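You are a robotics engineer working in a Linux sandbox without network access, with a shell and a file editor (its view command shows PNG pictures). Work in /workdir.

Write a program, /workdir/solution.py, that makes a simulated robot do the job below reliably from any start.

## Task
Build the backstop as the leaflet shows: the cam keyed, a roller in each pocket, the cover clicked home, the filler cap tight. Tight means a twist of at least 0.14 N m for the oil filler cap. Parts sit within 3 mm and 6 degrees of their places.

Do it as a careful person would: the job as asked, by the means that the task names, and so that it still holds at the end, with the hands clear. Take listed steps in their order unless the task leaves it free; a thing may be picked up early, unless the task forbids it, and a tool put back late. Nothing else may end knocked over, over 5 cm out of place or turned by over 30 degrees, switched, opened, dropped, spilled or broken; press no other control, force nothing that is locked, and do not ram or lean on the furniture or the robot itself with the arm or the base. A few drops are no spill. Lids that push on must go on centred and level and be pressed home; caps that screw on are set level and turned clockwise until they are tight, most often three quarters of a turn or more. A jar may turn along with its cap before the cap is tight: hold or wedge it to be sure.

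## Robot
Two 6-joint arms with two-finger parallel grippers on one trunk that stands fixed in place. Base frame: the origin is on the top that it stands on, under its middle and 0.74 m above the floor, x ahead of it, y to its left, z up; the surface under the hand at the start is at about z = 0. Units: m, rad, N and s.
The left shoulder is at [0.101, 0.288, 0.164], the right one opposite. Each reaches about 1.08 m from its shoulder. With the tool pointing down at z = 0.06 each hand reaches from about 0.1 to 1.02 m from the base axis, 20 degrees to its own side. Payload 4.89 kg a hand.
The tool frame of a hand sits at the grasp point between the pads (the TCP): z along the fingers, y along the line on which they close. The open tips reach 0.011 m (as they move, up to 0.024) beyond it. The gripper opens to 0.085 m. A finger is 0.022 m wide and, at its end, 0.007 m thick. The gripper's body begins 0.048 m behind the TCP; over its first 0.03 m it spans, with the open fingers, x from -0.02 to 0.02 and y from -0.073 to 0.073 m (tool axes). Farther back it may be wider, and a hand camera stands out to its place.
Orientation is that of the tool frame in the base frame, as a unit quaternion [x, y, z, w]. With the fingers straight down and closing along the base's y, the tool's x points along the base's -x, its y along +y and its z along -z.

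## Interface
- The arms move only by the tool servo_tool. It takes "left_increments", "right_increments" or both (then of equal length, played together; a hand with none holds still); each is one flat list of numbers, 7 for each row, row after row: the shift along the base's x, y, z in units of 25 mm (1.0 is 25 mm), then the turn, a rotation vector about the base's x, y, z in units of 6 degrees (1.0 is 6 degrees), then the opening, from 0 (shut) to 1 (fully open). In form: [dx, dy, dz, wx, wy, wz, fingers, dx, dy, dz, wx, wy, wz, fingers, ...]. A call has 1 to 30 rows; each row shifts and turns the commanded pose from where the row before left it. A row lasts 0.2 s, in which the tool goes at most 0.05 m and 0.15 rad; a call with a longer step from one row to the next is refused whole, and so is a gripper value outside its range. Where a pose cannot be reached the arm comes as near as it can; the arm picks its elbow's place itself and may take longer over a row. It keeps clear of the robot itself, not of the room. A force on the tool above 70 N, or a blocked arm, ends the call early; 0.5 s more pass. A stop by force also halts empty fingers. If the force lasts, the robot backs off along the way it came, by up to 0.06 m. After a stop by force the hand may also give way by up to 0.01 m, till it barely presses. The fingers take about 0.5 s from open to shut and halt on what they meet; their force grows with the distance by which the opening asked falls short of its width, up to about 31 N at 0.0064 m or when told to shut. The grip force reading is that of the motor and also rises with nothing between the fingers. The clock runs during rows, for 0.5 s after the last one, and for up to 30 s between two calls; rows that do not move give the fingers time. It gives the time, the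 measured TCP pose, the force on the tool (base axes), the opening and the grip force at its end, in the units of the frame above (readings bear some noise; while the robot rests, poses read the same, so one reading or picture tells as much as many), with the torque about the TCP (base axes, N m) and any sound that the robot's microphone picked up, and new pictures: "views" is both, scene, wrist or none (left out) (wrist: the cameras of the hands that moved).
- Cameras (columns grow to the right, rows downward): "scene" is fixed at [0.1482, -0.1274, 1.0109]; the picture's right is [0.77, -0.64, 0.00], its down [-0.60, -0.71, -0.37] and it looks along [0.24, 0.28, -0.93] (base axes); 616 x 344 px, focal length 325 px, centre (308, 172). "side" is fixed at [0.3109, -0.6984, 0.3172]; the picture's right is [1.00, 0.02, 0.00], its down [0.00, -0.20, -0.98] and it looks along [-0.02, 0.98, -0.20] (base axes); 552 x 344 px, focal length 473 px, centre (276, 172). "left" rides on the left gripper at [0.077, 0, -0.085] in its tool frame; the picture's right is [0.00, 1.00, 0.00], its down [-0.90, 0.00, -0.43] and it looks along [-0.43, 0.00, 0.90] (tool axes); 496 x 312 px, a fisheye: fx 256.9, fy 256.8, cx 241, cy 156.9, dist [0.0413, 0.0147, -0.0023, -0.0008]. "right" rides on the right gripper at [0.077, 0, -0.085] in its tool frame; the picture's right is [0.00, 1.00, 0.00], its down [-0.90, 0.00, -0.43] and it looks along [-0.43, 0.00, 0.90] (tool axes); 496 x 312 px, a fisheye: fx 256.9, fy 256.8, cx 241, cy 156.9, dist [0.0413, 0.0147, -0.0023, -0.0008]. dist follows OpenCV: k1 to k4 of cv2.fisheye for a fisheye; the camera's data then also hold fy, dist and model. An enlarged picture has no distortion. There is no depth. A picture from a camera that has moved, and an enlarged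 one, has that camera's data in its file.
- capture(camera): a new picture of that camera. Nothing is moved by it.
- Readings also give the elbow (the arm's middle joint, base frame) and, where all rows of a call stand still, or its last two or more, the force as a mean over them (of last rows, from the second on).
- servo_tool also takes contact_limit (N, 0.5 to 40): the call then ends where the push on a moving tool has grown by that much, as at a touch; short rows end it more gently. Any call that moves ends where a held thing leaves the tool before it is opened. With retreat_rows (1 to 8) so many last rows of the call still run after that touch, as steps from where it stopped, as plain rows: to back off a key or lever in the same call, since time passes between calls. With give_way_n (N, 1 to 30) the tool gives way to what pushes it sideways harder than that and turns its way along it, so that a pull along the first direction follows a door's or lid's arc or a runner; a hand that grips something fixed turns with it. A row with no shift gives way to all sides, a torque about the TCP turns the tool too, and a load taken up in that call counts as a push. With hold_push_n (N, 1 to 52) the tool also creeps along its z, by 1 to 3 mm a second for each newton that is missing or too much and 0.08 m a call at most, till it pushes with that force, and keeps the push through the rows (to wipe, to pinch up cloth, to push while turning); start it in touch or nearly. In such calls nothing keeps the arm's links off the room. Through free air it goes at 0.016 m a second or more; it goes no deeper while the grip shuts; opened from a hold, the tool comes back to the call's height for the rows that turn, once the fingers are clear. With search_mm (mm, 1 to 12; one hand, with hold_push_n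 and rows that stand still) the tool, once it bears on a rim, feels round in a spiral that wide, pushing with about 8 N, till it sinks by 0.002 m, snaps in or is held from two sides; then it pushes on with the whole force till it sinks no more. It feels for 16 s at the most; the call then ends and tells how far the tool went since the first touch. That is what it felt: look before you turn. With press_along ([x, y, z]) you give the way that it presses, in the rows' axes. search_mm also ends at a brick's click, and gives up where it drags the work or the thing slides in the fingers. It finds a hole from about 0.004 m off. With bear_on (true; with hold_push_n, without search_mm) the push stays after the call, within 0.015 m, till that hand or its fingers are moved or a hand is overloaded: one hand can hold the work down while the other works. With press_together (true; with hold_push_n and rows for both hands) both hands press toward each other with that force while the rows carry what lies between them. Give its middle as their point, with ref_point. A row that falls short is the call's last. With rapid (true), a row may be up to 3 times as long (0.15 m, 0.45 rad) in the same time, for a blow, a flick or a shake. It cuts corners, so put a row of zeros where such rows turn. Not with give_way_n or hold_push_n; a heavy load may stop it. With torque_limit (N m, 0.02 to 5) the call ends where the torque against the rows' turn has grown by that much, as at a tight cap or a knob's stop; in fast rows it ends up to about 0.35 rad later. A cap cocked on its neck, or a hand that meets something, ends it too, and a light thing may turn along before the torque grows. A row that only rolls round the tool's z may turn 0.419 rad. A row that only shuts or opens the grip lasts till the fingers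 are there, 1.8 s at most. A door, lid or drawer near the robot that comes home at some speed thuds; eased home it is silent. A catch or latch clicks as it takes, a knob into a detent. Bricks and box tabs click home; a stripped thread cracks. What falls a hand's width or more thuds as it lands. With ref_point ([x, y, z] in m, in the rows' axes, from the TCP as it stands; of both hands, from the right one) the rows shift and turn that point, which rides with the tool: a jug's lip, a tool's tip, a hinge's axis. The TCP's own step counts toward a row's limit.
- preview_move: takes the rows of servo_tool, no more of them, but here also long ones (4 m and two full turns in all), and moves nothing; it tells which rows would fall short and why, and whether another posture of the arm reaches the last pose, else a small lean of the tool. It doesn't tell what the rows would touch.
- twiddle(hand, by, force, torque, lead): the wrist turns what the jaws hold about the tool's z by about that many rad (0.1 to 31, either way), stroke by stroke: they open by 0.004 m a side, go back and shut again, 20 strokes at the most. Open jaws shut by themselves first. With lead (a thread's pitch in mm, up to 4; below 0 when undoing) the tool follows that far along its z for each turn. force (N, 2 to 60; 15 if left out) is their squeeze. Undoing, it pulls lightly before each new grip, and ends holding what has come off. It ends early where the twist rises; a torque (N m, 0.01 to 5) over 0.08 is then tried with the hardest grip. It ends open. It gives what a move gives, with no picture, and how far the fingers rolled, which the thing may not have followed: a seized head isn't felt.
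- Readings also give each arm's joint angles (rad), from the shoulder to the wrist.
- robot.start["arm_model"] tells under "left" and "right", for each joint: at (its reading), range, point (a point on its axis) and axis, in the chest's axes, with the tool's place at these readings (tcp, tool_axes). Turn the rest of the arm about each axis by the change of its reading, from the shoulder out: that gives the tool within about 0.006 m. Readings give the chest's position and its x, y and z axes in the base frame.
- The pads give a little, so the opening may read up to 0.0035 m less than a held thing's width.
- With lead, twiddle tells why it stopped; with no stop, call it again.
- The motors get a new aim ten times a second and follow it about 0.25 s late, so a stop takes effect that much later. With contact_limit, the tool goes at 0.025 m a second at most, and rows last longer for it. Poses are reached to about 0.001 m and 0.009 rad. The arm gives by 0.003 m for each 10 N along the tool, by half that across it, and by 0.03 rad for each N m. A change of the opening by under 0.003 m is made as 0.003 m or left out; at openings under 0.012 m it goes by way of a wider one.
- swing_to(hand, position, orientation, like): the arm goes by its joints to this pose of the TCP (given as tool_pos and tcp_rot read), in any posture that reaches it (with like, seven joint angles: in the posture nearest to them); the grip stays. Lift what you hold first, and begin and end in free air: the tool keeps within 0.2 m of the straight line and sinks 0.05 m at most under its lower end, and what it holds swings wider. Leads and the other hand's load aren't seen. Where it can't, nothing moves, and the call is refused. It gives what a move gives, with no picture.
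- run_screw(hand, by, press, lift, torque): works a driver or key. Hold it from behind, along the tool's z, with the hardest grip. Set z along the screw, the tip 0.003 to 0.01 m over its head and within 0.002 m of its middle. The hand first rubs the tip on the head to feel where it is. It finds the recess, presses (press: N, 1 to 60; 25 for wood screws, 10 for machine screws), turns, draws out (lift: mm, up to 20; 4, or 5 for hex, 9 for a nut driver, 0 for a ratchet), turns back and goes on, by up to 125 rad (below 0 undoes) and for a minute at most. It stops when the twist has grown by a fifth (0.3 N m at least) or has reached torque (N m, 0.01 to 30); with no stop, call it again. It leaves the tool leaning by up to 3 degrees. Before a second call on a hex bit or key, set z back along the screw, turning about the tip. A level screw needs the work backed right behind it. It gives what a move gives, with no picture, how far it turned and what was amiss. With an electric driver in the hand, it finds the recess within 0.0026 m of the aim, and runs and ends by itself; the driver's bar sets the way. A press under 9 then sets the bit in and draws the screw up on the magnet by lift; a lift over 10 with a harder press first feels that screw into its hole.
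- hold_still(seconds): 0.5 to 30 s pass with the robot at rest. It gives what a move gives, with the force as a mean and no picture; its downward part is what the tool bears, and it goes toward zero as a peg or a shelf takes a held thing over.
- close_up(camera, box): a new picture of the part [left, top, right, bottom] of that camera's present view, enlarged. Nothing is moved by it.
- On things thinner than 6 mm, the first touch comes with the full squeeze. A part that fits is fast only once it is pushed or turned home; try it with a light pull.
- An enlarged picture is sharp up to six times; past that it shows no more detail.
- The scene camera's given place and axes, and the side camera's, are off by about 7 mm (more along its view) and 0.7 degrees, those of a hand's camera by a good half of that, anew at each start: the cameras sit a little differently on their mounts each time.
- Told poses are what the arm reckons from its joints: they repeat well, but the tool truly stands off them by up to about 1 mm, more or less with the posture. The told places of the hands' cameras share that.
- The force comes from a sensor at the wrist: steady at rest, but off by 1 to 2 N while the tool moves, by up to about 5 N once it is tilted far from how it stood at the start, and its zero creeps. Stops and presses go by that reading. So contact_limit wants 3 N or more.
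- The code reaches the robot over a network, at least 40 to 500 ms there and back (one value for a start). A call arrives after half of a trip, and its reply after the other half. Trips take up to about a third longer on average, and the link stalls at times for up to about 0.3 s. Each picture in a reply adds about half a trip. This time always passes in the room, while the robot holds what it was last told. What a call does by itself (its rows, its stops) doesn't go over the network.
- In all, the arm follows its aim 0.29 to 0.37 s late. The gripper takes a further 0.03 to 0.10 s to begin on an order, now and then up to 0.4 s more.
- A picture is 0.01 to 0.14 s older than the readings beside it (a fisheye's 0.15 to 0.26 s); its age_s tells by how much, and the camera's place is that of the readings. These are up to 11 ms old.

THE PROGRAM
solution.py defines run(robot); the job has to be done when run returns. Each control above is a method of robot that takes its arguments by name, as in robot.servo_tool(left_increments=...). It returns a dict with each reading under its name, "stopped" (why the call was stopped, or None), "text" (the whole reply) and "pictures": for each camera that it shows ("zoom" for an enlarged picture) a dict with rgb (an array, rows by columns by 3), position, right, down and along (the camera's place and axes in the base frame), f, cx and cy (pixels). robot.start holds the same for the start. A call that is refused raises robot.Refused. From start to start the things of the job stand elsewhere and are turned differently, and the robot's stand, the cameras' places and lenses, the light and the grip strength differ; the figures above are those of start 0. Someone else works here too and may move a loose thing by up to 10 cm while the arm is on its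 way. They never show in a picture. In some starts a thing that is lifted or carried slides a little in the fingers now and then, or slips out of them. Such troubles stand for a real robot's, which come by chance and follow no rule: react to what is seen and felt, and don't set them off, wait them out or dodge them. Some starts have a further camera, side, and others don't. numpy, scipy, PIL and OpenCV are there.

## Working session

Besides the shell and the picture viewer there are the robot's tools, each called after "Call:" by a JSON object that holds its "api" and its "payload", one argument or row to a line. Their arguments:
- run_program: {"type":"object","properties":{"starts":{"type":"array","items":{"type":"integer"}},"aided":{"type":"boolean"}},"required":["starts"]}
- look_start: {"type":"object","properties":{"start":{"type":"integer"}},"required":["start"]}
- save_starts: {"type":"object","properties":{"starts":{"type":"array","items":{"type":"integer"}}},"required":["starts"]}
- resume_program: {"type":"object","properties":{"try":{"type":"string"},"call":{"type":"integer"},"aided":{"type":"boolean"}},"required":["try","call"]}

Start 0 reads:
clock: 0.0
left_tool_pos: [0.5468, 0.4327, 0.3098]
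left_tcp_rot: [0.0, 1.0, 0.0, 0.0]
left_ft_force: [0.0, 0.0, 0.0]
left_torque: [0.0, 0.0, 0.0]
left_opening: 0.0851
left_grip_force: 0.1
left_joint angles: [-0.305, -0.052, 0.0, 1.716, 1.663, 1.571, -0.305]
left_elbow: [0.0409, 0.4069, 0.588]
right_tool_pos: [0.556, -0.0747, 0.3164]
right_tcp_rot: [0.0, 1.0, 0.0, 0.0]
right_ft_force: [0.0, 0.0, 0.0]
right_torque: [0.0, 0.0, 0.0]
right_opening: 0.0851
right_grip_force: 0.0
right_joint angles: [0.384, 0.232, 0.0, 1.388, 1.62, 1.571, 0.384]
right_elbow: [0.1479, -0.3771, 0.578]
chest position: [-0.0, -0.0002, 0.1641]
chest axes: [[1.0, 0.0, 0.0], [0.0, 1.0, 0.0], [0.0, 0.0, 1.0]]
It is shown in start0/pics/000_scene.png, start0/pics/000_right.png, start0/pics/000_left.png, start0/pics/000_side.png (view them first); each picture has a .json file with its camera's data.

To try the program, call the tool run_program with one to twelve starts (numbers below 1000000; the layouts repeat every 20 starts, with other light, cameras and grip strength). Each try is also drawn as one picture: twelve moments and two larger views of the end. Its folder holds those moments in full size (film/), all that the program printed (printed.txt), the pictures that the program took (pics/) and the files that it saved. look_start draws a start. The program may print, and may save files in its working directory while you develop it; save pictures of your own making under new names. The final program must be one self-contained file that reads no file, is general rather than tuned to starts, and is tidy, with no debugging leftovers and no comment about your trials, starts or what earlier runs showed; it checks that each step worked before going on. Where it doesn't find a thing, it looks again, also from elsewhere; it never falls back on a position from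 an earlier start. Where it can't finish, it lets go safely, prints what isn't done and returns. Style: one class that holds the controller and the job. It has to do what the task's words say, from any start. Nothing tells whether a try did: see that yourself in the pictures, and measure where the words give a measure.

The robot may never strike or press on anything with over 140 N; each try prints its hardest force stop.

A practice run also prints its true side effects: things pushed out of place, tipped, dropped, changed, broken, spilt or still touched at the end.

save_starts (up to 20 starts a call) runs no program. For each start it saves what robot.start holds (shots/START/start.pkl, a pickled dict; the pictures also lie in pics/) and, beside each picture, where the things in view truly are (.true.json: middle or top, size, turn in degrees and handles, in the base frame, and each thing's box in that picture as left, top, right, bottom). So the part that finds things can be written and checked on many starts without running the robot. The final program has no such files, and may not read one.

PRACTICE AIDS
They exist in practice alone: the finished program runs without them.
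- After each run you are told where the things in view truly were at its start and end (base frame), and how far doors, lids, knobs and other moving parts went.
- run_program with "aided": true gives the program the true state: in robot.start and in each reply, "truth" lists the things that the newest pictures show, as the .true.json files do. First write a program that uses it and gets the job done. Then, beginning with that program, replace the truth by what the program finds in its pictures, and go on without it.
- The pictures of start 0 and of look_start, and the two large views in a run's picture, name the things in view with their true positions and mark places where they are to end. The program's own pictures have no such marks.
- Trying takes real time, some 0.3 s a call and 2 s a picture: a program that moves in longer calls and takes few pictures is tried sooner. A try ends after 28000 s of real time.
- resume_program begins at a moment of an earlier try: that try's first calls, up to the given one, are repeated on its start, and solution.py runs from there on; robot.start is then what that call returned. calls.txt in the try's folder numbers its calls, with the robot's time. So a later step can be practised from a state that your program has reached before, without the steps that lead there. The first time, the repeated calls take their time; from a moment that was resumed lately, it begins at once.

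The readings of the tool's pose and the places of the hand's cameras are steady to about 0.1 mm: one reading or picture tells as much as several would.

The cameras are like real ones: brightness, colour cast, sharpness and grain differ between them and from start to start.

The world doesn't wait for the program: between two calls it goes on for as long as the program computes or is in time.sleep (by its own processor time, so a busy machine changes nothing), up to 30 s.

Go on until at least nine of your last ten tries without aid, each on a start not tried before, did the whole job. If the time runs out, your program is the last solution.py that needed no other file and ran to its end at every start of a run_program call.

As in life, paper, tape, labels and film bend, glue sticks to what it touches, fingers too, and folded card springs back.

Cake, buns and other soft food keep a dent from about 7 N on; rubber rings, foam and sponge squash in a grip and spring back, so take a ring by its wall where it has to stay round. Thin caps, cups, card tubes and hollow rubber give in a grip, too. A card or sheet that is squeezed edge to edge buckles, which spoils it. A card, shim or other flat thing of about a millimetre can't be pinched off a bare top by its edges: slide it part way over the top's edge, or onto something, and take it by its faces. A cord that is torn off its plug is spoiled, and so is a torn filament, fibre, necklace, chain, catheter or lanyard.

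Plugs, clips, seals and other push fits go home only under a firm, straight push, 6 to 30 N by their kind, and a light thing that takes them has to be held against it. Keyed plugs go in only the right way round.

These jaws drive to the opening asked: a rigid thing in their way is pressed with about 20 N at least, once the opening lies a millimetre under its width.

```bash
cd /workdir; ls -laR . | head -50; cat start0/pics/*.json; nproc; free -g; python3 -c "import cv2, scipy, numpy; print(cv2.__version__, scipy.__version__, numpy.__version__)"
```

```text
.:
total 16
drwxr-xr-x  4 agent agent 4096 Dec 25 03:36 .
drwxr-xr-x 22 root  root  4096 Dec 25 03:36 ..
drwxr-xr-x  2 agent agent 4096 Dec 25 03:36 pics
drwxr-xr-x  3 agent agent 4096 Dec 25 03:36 start0

./pics:
total 8
drwxr-xr-x 2 agent agent 4096 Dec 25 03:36 .
drwxr-xr-x 4 agent agent 4096 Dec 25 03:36 ..

./start0:
total 12
drwxr-xr-x 3 agent agent 4096 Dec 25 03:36 .
drwxr-xr-x 4 agent agent 4096 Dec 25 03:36 ..
drwxr-xr-x 2 agent agent 4096 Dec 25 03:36 pics

./start0/pics:
total 1136
drwxr-xr-x 2 agent agent   4096 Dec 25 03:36 .
drwxr-xr-x 3 agent agent   4096 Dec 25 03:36 ..
-rw-r--r-- 1 agent agent    273 Jan  1  1970 000_left.json
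-rw-r--r-- 1 agent agent 199144 Jan  1  1970 000_left.png
-rw-r--r-- 1 agent agent    273 Jan  1  1970 000_right.json
-rw-r--r-- 1 agent agent 263221 Jan  1  1970 000_right.png
-rw-r--r-- 1 agent agent    199 Jan  1  1970 000_scene.json
-rw-r--r-- 1 agent agent 344629 Jan  1  1970 000_scene.png
-rw-r--r-- 1 agent agent    198 Jan  1  1970 000_side.json
-rw-r--r-- 1 agent agent 320566 Jan  1  1970 000_side.png
{"position": [0.4703, 0.4334, 0.3945], "right": [-0.0007, 1.0, -0.0014], "down": [0.9034, 0.0013, 0.4288], "along": [0.4288, -0.001, -0.9034], "f": 256.9, "cx": 241.0, "cy": 156.9, "fy": 256.8, "dist": [0.0413, 0.0147, -0.0023, -0.0008], "model": "fisheye", "age_s": 0.183}{"position": [0.4786, -0.0751, 0.401], "right": [-0.0008, 1.0, -0.001], "down": [0.9031, 0.0012, 0.4293], "along": [0.4293, -0.0005, -0.9031], "f": 256.9, "cx": 241.0, "cy": 156.9, "fy": 256.8, "dist": [0.0413, 0.0147, -0.0023, -0.0008], "model": "fisheye", "age_s": 0.252}{"position": [0.1482, -0.1274, 1.0109], "right": [0.7657, -0.6432, 0.0], "down": [-0.5985, -0.7124, -0.3663], "along": [0.2356, 0.2805, -0.9305], "f": 325.4, "cx": 308.0, "cy": 172.0, "age_s": 0.112}{"position": [0.3109, -0.6984, 0.3172], "right": [0.9999, 0.0155, 0.0], "down": [0.0031, -0.2011, -0.9796], "along": [-0.0152, 0.9794, -0.2011], "f": 472.6, "cx": 276.0, "cy": 172.0, "age_s": 0.104}2
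               total        used        free      shared  buff/cache   available
Mem:               3           0           3           0           0           3
Swap:              0           0           0
4.12.0 1.16.1 2.3.5
```

View /workdir/start0/pics/000_scene.png

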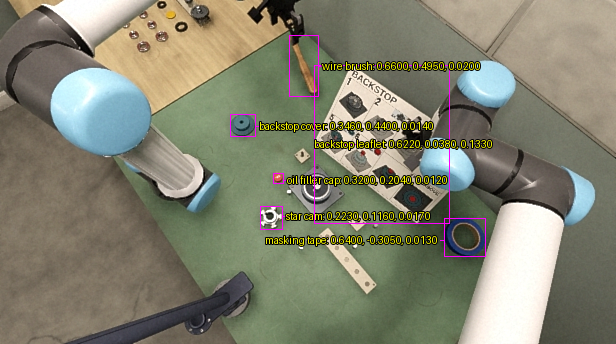

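View /workdir/start0/pics/000_right.png

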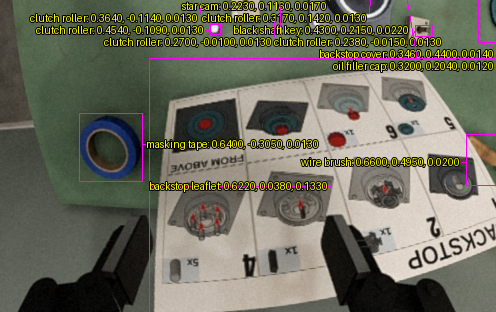

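View /workdir/start0/pics/000_left.png

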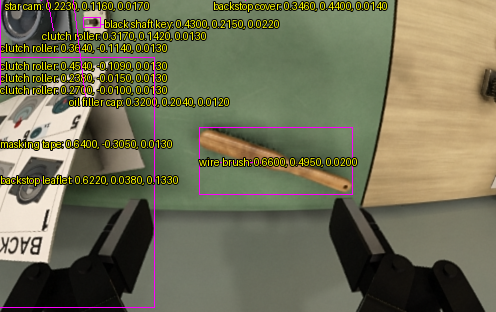

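View /workdir/start0/pics/000_side.png

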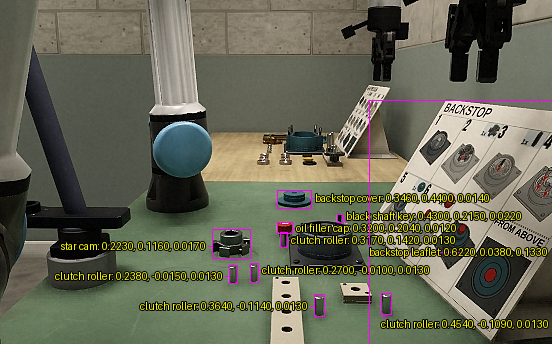

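Call:
{"api": "save_starts", "payload": {
  "starts": [0,1,2,3,4,5,6,7,8,9,10,11,12,13,14,15,16,17,18,19]
}}

```text
shots/0: start.pkl, pics/000_scene.true.json, pics/000_right.true.json, pics/000_left.true.json, pics/000_side.true.json
shots/1: start.pkl, pics/000_scene.true.json, pics/000_right.true.json, pics/000_left.true.json, pics/000_side.true.json
shots/2: start.pkl, pics/000_scene.true.json, pics/000_right.true.json, pics/000_left.true.json, pics/000_side.true.json
shots/3: start.pkl, pics/000_scene.true.json, pics/000_right.true.json, pics/000_left.true.json, pics/000_side.true.json
shots/4: start.pkl, pics/000_scene.true.json, pics/000_right.true.json, pics/000_left.true.json, pics/000_side.true.json
shots/5: start.pkl, pics/000_scene.true.json, pics/000_right.true.json, pics/000_left.true.json, pics/000_side.true.json
shots/6: start.pkl, pics/000_scene.true.json, pics/000_right.true.json, pics/000_left.true.json, pics/000_side.true.json
shots/7: start.pkl, pics/000_scene.true.json, pics/000_right.true.json, pics/000_left.true.json, pics/000_side.true.json
shots/8: start.pkl, pics/000_scene.true.json, pics/000_right.true.json, pics/000_left.true.json, pics/000_side.true.json
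shots/9: start.pkl, pics/000_scene.true.json, pics/000_right.true.json, pics/000_left.true.json, pics/000_side.true.json
shots/10: start.pkl, pics/000_scene.true.json, pics/000_right.true.json, pics/000_left.true.json, pics/000_side.true.json
shots/11: start.pkl, pics/000_scene.true.json, pics/000_right.true.json, pics/000_left.true.json, pics/000_side.true.json
shots/12: start.pkl, pics/000_scene.true.json, pics/000_right.true.json, pics/000_left.true.json, pics/000_side.true.json
shots/13: start.pkl, pics/000_scene.true.json, pics/000_right.true.json, pics/000_left.true.json, pics/000_side.true.json
shots/14: start.pkl, pics/000_scene.true.json, pics/000_right.true.json, pics/000_left.true.json, pics/000_side.true.json
shots/15: start.pkl, pics/000_scene.true.json, pics/000_right.true.json, pics/000_left.true.json, pics/000_side.true.json
shots/16: start.pkl, pics/000_scene.true.json, pics/000_right.true.json, pics/000_left.true.json, pics/000_side.true.json
shots/17: start.pkl, pics/000_scene.true.json, pics/000_right.true.json, pics/000_left.true.json, pics/000_side.true.json
shots/18: start.pkl, pics/000_scene.true.json, pics/000_right.true.json, pics/000_left.true.json, pics/000_side.true.json
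shots/19: start.pkl, pics/000_scene.true.json, pics/000_right.true.json, pics/000_left.true.json, pics/000_side.true.json
```

```bash
cd /workdir; ls shots/0 shots/0/pics; for c in scene right side; do echo $c; cat shots/0/pics/000_$c.true.json; echo; done; python3 -c "
import pickle
d=pickle.load(open('shots/0/start.pkl','rb'))
for k,v in d.items():
    if k=='pictures':
        for c,p in v.items(): print(c,{a:(b if a!='rgb' else b.shape) for a,b in p.items()})
    else: print(k,repr(v))
"
```

```text
shots/0:
pics
start.pkl

shots/0/pics:
000_left.json
000_left.png
000_left.true.json
000_right.json
000_right.png
000_right.true.json
000_scene.json
000_scene.png
000_scene.true.json
000_side.json
000_side.png
000_side.true.json
scene
{"time_s": 0.0, "things": [{"name": "star cam", "centre": [0.223, 0.116, 0.017], "size": [0.069, 0.067, 0.034], "yaw": -158.0, "tilt": 0, "foot_top_z": [0.0, 0.034], "box": [260, 206, 282, 229]}, {"name": "black shaft key", "centre": [0.43, 0.215, 0.022], "size": [0.008, 0.008, 0.036], "yaw": -90.0, "tilt": 0, "foot_top_z": [0.004, 0.04]}, {"name": "clutch roller", "centre": [0.317, 0.142, 0.013], "size": [0.012, 0.012, 0.026], "yaw": -21.0, "tilt": 0, "foot_top_z": [0.0, 0.026]}, {"name": "clutch roller", "centre": [0.364, -0.114, 0.013], "size": [0.012, 0.012, 0.026], "yaw": -168.0, "tilt": 0, "foot_top_z": [0.0, 0.026]}, {"name": "clutch roller", "centre": [0.454, -0.109, 0.013], "size": [0.012, 0.012, 0.026], "yaw": 81.0, "tilt": 0, "foot_top_z": [0.0, 0.026]}, {"name": "clutch roller", "centre": [0.238, -0.015, 0.013], "size": [0.012, 0.012, 0.026], "yaw": -175.0, "tilt": 0, "foot_top_z": [0.0, 0.026]}, {"name": "clutch roller", "centre": [0.27, -0.01, 0.013], "size": [0.012, 0.012, 0.026], "yaw": 18.0, "tilt": 0, "foot_top_z": [0.0,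 0.026]}, {"name": "backstop cover", "centre": [0.346, 0.44, 0.014], "size": [0.084, 0.084, 0.027], "yaw": -85.0, "tilt": 0, "foot_top_z": [0.0, 0.027], "box": [230, 114, 255, 136]}, {"name": "oil filler cap", "centre": [0.32, 0.204, 0.012], "size": [0.03, 0.03, 0.023], "yaw": 171.0, "tilt": 0, "foot_top_z": [0.0, 0.023], "box": [273, 173, 283, 183]}, {"name": "backstop leaflet", "centre": [0.622, 0.038, 0.133], "size": [0.42, 0.193, 0.265], "yaw": -80.0, "tilt": 0, "foot_top_z": [0.0, 0.265], "box": [314, 65, 449, 223]}, {"name": "wire brush", "centre": [0.66, 0.495, 0.02], "size": [0.266, 0.03, 0.04], "yaw": -110.0, "tilt": 0, "foot_top_z": [0.0, 0.04], "handles": [[0.686, 0.566, 0.033]], "box": [289, 35, 318, 96]}, {"name": "masking tape", "centre": [0.64, -0.305, 0.013], "size": [0.112, 0.112, 0.025], "yaw": -90.0, "tilt": 0, "foot_top_z": [0.0, 0.025], "box": [444, 218, 485, 256]}]}
right
{"time_s": 0.0, "things": [{"name": "star cam", "centre": [0.223, 0.116, 0.017], "size": [0.069, 0.067, 0.034], "yaw": -158.0, "tilt": 0, "foot_top_z": [0.0, 0.034], "box": [333, -133, 400, -76]}, {"name": "black shaft key", "centre": [0.43, 0.215, 0.022], "size": [0.008, 0.008, 0.036], "yaw": -90.0, "tilt": 0, "foot_top_z": [0.004, 0.04], "box": [415, 25, 432, 36]}, {"name": "clutch roller", "centre": [0.317, 0.142, 0.013], "size": [0.012, 0.012, 0.026], "yaw": -21.0, "tilt": 0, "foot_top_z": [0.0, 0.026], "box": [373, -57, 394, -39]}, {"name": "clutch roller", "centre": [0.364, -0.114, 0.013], "size": [0.012, 0.012, 0.026], "yaw": -168.0, "tilt": 0, "foot_top_z": [0.0, 0.026], "box": [204, -39, 216, -27]}, {"name": "clutch roller", "centre": [0.454, -0.109, 0.013], "size": [0.012, 0.012, 0.026], "yaw": 81.0, "tilt": 0, "foot_top_z": [0.0, 0.026], "box": [210, 24, 220, 34]}, {"name":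 "clutch roller", "centre": [0.238, -0.015, 0.013], "size": [0.012, 0.012, 0.026], "yaw": -175.0, "tilt": 0, "foot_top_z": [0.0, 0.026], "box": [274, -119, 288, -102]}, {"name": "clutch roller", "centre": [0.27, -0.01, 0.013], "size": [0.012, 0.012, 0.026], "yaw": 18.0, "tilt": 0, "foot_top_z": [0.0, 0.026], "box": [278, -100, 292, -84]}, {"name": "backstop cover", "centre": [0.346, 0.44, 0.014], "size": [0.084, 0.084, 0.027], "yaw": -85.0, "tilt": 0, "foot_top_z": [0.0, 0.027], "box": [478, -23, 528, 42]}, {"name": "oil filler cap", "centre": [0.32, 0.204, 0.012], "size": [0.03, 0.03, 0.023], "yaw": 171.0, "tilt": 0, "foot_top_z": [0.0, 0.023], "box": [403, -53, 432, -23]}, {"name": "backstop leaflet", "centre": [0.622, 0.038, 0.133], "size": [0.42, 0.193, 0.265], "yaw": -80.0, "tilt": 0, "foot_top_z": [0.0, 0.265], "box": [149, 58, 519, 313]}, {"name": "wire brush", "centre": [0.66, 0.495, 0.02], "size": [0.266, 0.03, 0.04], "yaw": -110.0, "tilt": 0, "foot_top_z": [0.0, 0.04], "handles": [[0.686, 0.566, 0.033]], "box": [466, 134, 519, 185]}, {"name": "masking tape", "centre": [0.64, -0.305, 0.013], "size": [0.112, 0.112, 0.025], "yaw": -90.0, "tilt": 0, "foot_top_z": [0.0, 0.025], "box": [79, 113, 142, 181]}]}
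side
{"time_s": 0.0, "things": [{"name": "star cam", "centre": [0.223, 0.116, 0.017], "size": [0.069, 0.067, 0.034], "yaw": -158.0, "tilt": 0, "foot_top_z": [0.0, 0.034], "box": [212, 229, 250, 258]}, {"name": "black shaft key", "centre": [0.43, 0.215, 0.022], "size": [0.008, 0.008, 0.036], "yaw": -90.0, "tilt": 0, "foot_top_z": [0.004, 0.04], "box": [337, 214, 342, 222]}, {"name": "clutch roller", "centre": [0.317, 0.142, 0.013], "size": [0.012, 0.012, 0.026], "yaw": -21.0, "tilt": 0, "foot_top_z": [0.0, 0.026], "box": [280, 232, 287, 247]}, {"name": "clutch roller", "centre": [0.364, -0.114, 0.013], "size": [0.012, 0.012, 0.026], "yaw": -168.0, "tilt": 0, "foot_top_z": [0.0, 0.026], "box": [314, 294, 324, 316]}, {"name": "clutch roller", "centre": [0.454, -0.109, 0.013], "size": [0.012, 0.012, 0.026], "yaw": 81.0, "tilt": 0, "foot_top_z": [0.0, 0.026], "box": [381, 293, 391, 314]}, {"name": "clutch roller", "centre": [0.238, -0.015, 0.013], "size": [0.012, 0.012, 0.026], "yaw": -175.0, "tilt": 0, "foot_top_z": [0.0, 0.026], "box": [229, 265, 237, 283]}, {"name": "clutch roller", "centre": [0.27, -0.01, 0.013], "size": [0.012, 0.012, 0.026], "yaw": 18.0, "tilt": 0, "foot_top_z": [0.0, 0.026], "box": [250, 263, 258, 282]}, {"name": "backstop cover", "centre": [0.346, 0.44, 0.014], "size": [0.084, 0.084, 0.027], "yaw": -85.0, "tilt": 0, "foot_top_z": [0.0, 0.027], "box": [277, 190, 311, 208]}, {"name": "oil filler cap", "centre": [0.32, 0.204, 0.012], "size": [0.03, 0.03, 0.023], "yaw": 171.0, "tilt": 0, "foot_top_z": [0.0, 0.023], "box": [277, 222, 292, 233]}, {"name": "backstop leaflet", "centre": [0.622, 0.038, 0.133], "size": [0.42, 0.193, 0.265], "yaw": -80.0, "tilt": 0, "foot_top_z": [0.0, 0.265], "box": [369, 100, 552, 344]}, {"name": "wire brush", "centre": [0.66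, 0.495, 0.02], "size": [0.266, 0.03, 0.04], "yaw": -110.0, "tilt": 0, "foot_top_z": [0.0, 0.04], "handles": [[0.686, 0.566, 0.033]]}, {"name": "masking tape", "centre": [0.64, -0.305, 0.013], "size": [0.112, 0.112, 0.025], "yaw": -90.0, "tilt": 0, "foot_top_z": [0.0, 0.025]}]}
stopped None
text 'clock: 0.0\nleft_tool_pos: [0.5468, 0.4327, 0.3098]\nleft_tcp_rot: [0.0, 1.0, 0.0, 0.0]\nleft_ft_force: [0.0, 0.0, 0.0]\nleft_torque: [0.0, 0.0, 0.0]\nleft_opening: 0.0851\nleft_grip_force: 0.1\nleft_joint angles: [-0.305, -0.052, 0.0, 1.716, 1.663, 1.571, -0.305]\nleft_elbow: [0.0409, 0.4069, 0.588]\nright_tool_pos: [0.556, -0.0747, 0.3164]\nright_tcp_rot: [0.0, 1.0, 0.0, 0.0]\nright_ft_force: [0.0, 0.0, 0.0]\nright_torque: [0.0, 0.0, 0.0]\nright_opening: 0.0851\nright_grip_force: 0.0\nright_joint angles: [0.384, 0.232, 0.0, 1.388, 1.62, 1.571, 0.384]\nright_elbow: [0.1479, -0.3771, 0.578]\nchest position: [-0.0, -0.0002, 0.1641]\nchest axes: [[1.0, 0.0, 0.0], [0.0, 1.0, 0.0], [0.0, 0.0, 1.0]]'
clock 0.0
left_tool_pos [0.5468, 0.4327, 0.3098]
left_tcp_rot [0.0, 1.0, 0.0, 0.0]
left_ft_force [0.0, 0.0, 0.0]
left_torque [0.0, 0.0, 0.0]
left_opening 0.0851
left_grip_force 0.1
left_joint angles [-0.305, -0.052, 0.0, 1.716, 1.663, 1.571, -0.305]
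left_elbow [0.0409, 0.4069, 0.588]
right_tool_pos [0.556, -0.0747, 0.3164]
right_tcp_rot [0.0, 1.0, 0.0, 0.0]
right_ft_force [0.0, 0.0, 0.0]
right_torque [0.0, 0.0, 0.0]
right_opening 0.0851
right_grip_force 0.0
right_joint angles [0.384, 0.232, 0.0, 1.388, 1.62, 1.571, 0.384]
right_elbow [0.1479, -0.3771, 0.578]
chest position [-0.0, -0.0002, 0.1641]
chest axes [[1.0, 0.0, 0.0], [0.0, 1.0, 0.0], [0.0, 0.0, 1.0]]
scene {'position': array([ 0.1482, -0.1274,  1.0109]), 'right': array([ 0.7657, -0.6432,  0.    ]), 'down': array([-0.5985, -0.7124, -0.3663]), 'along': array([ 0.2356,  0.2805, -0.9305]), 'f': 325.4, 'cx': 308.0, 'cy': 172.0, 'age_s': 0.112, 'rgb': (344, 616, 3)}
right {'position': array([ 0.4786, -0.0751,  0.401 ]), 'right': array([-8.e-04,  1.e+00, -1.e-03]), 'down': array([0.9031, 0.0012, 0.4293]), 'along': array([ 4.293e-01, -5.000e-04, -9.031e-01]), 'f': 256.9, 'cx': 241.0, 'cy': 156.9, 'fy': 256.8, 'dist': array([ 0.0413,  0.0147, -0.0023, -0.0008]), 'model': 'fisheye', 'age_s': 0.252, 'rgb': (312, 496, 3)}
left {'position': array([0.4703, 0.4334, 0.3945]), 'right': array([-7.0e-04,  1.0e+00, -1.4e-03]), 'down': array([0.9034, 0.0013, 0.4288]), 'along': array([ 0.4288, -0.001 , -0.9034]), 'f': 256.9, 'cx': 241.0, 'cy': 156.9, 'fy': 256.8, 'dist': array([ 0.0413,  0.0147, -0.0023, -0.0008]), 'model': 'fisheye', 'age_s': 0.183, 'rgb': (312, 496, 3)}
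side {'position': array([ 0.3109, -0.6984,  0.3172]), 'right': array([0.9999, 0.0155, 0.    ]), 'down': array([ 0.0031, -0.2011, -0.9796]), 'along': array([-0.0152,  0.9794, -0.2011]), 'f': 472.6, 'cx': 276.0, 'cy': 172.0, 'age_s': 0.104, 'rgb': (344, 552, 3)}
arm_model {'left': {'at': [-0.30508, -0.05184, 0.0, 1.71583, 1.66347, 1.5708, -0.30508], 'range': [[-2.96706, 2.96706], [-1.65806, 1.95477], [0.0, 0.0], [0.03491, 2.86234], [-1.15192, 4.76475], [-2.96706, 2.96706], [-3.05433, 3.05433]], 'point': [[0.06, 0.42, 0.0], [0.1015, 0.2884, 0.0], [0.1015, 0.2884, 0.0], [0.0411, 0.4067, 0.4245], [0.4133, 0.524, 0.388], [0.4515, 0.4028, 0.388], [0.5468, 0.4328, 0.288]], 'axis': [[0.0, 0.0, -1.0], [-0.3004, 0.9538, 0.0], [0.0, 0.0, 0.0], [-0.3004, 0.9538, 0.0], [0.3004, -0.9538, 0.0], [0.9538, 0.3004, -0.0004], [0.0003, 0.0002, 1.0]], 'slides': [False, False, False, False, False, False, False], 'tcp': [0.5468, 0.4328, 0.146], 'tool_axes': [[-1.0, 0.0, 0.0003], [0.0, 1.0, -0.0002], [-0.0003, -0.0002, -1.0]]}, 'right': {'at': [0.3845, 0.23195, 0.0, 1.38771, 1.61984, 1.5708, 0.38432], 'range': [[-2.96706, 2.96706], [-1.65806, 1.95477], [0.0, 0.0], [0.03491, 2.86234], [-1.15192, 4.76475], [-2.96706, 2.96706], [-3.05433, 3.05433]], 'point': [[0.06, -0.42, 0.0], [0.0082, -0.2921, 0.0], [0.0082, -0.2921, 0.0], [0.148, -0.3768, 0.4136], [0.5109, -0.23, 0.3945], [0.4633, -0.1122, 0.3945], [0.556, -0.0747, 0.2945]], 'axis': [[0.0, 0.0, 1.0], [-0.3751, 0.927, 0.0], [0.0, 0.0, 0.0], [-0.3751, 0.927, 0.0], [0.3751, -0.927, 0.0], [-0.927, -0.3751, -0.0002], [0.0002, 0.0, -1.0]], 'slides': [False, False, False, False, False, False, False], 'tcp': [0.556, -0.0747, 0.1525], 'tool_axes': [[-1.0, -0.0001, -0.0002], [-0.0001, 1.0, 0.0], [0.0002, 0.0, -1.0]]}}
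```

```bash
cd /workdir; mkdir -p dev; cat > dev/mont.py <<'E'
import sys,cv2,numpy as np
def mont(files,cols,out,scale=1.0,labels=None):
    ims=[cv2.imread(f) if isinstance(f,str) else f for f in files]
    ims=[cv2.resize(i,None,fx=scale,fy=scale,interpolation=cv2.INTER_CUBIC if scale>1 else cv2.INTER_AREA) if scale!=1 else i.copy() for i in ims]
    h=max(i.shape[0] for i in ims); w=max(i.shape[1] for i in ims)
    rows=(len(ims)+cols-1)//cols
    M=np.zeros((h*rows,w*cols,3),np.uint8)
    for k,i in enumerate(ims):
        if labels is not None: cv2.putText(i,str(labels[k]),(4,16),0,0.55,(0,255,255),2)
        M[k//cols*h:k//cols*h+i.shape[0],k%cols*w:k%cols*w+i.shape[1]]=i
    cv2.imwrite(out,M)
if __name__=='__main__':
    mont(sys.argv[4:],int(sys.argv[2]),sys.argv[1],float(sys.argv[3]))
E
python3 - <<'E'
import sys; sys.path.insert(0,'dev')
from mont import mont
mont([f'shots/{i}/pics/000_scene.png' for i in range(0,9)],3,'dev/a.png',1,range(0,9))
mont([f'shots/{i}/pics/000_scene.png' for i in range(9,20)],3,'dev/b.png',1,range(9,20))
mont([f'shots/0/pics/000_right.png'],1,'dev/c.png',3)
E
```

```text
(no output)
```

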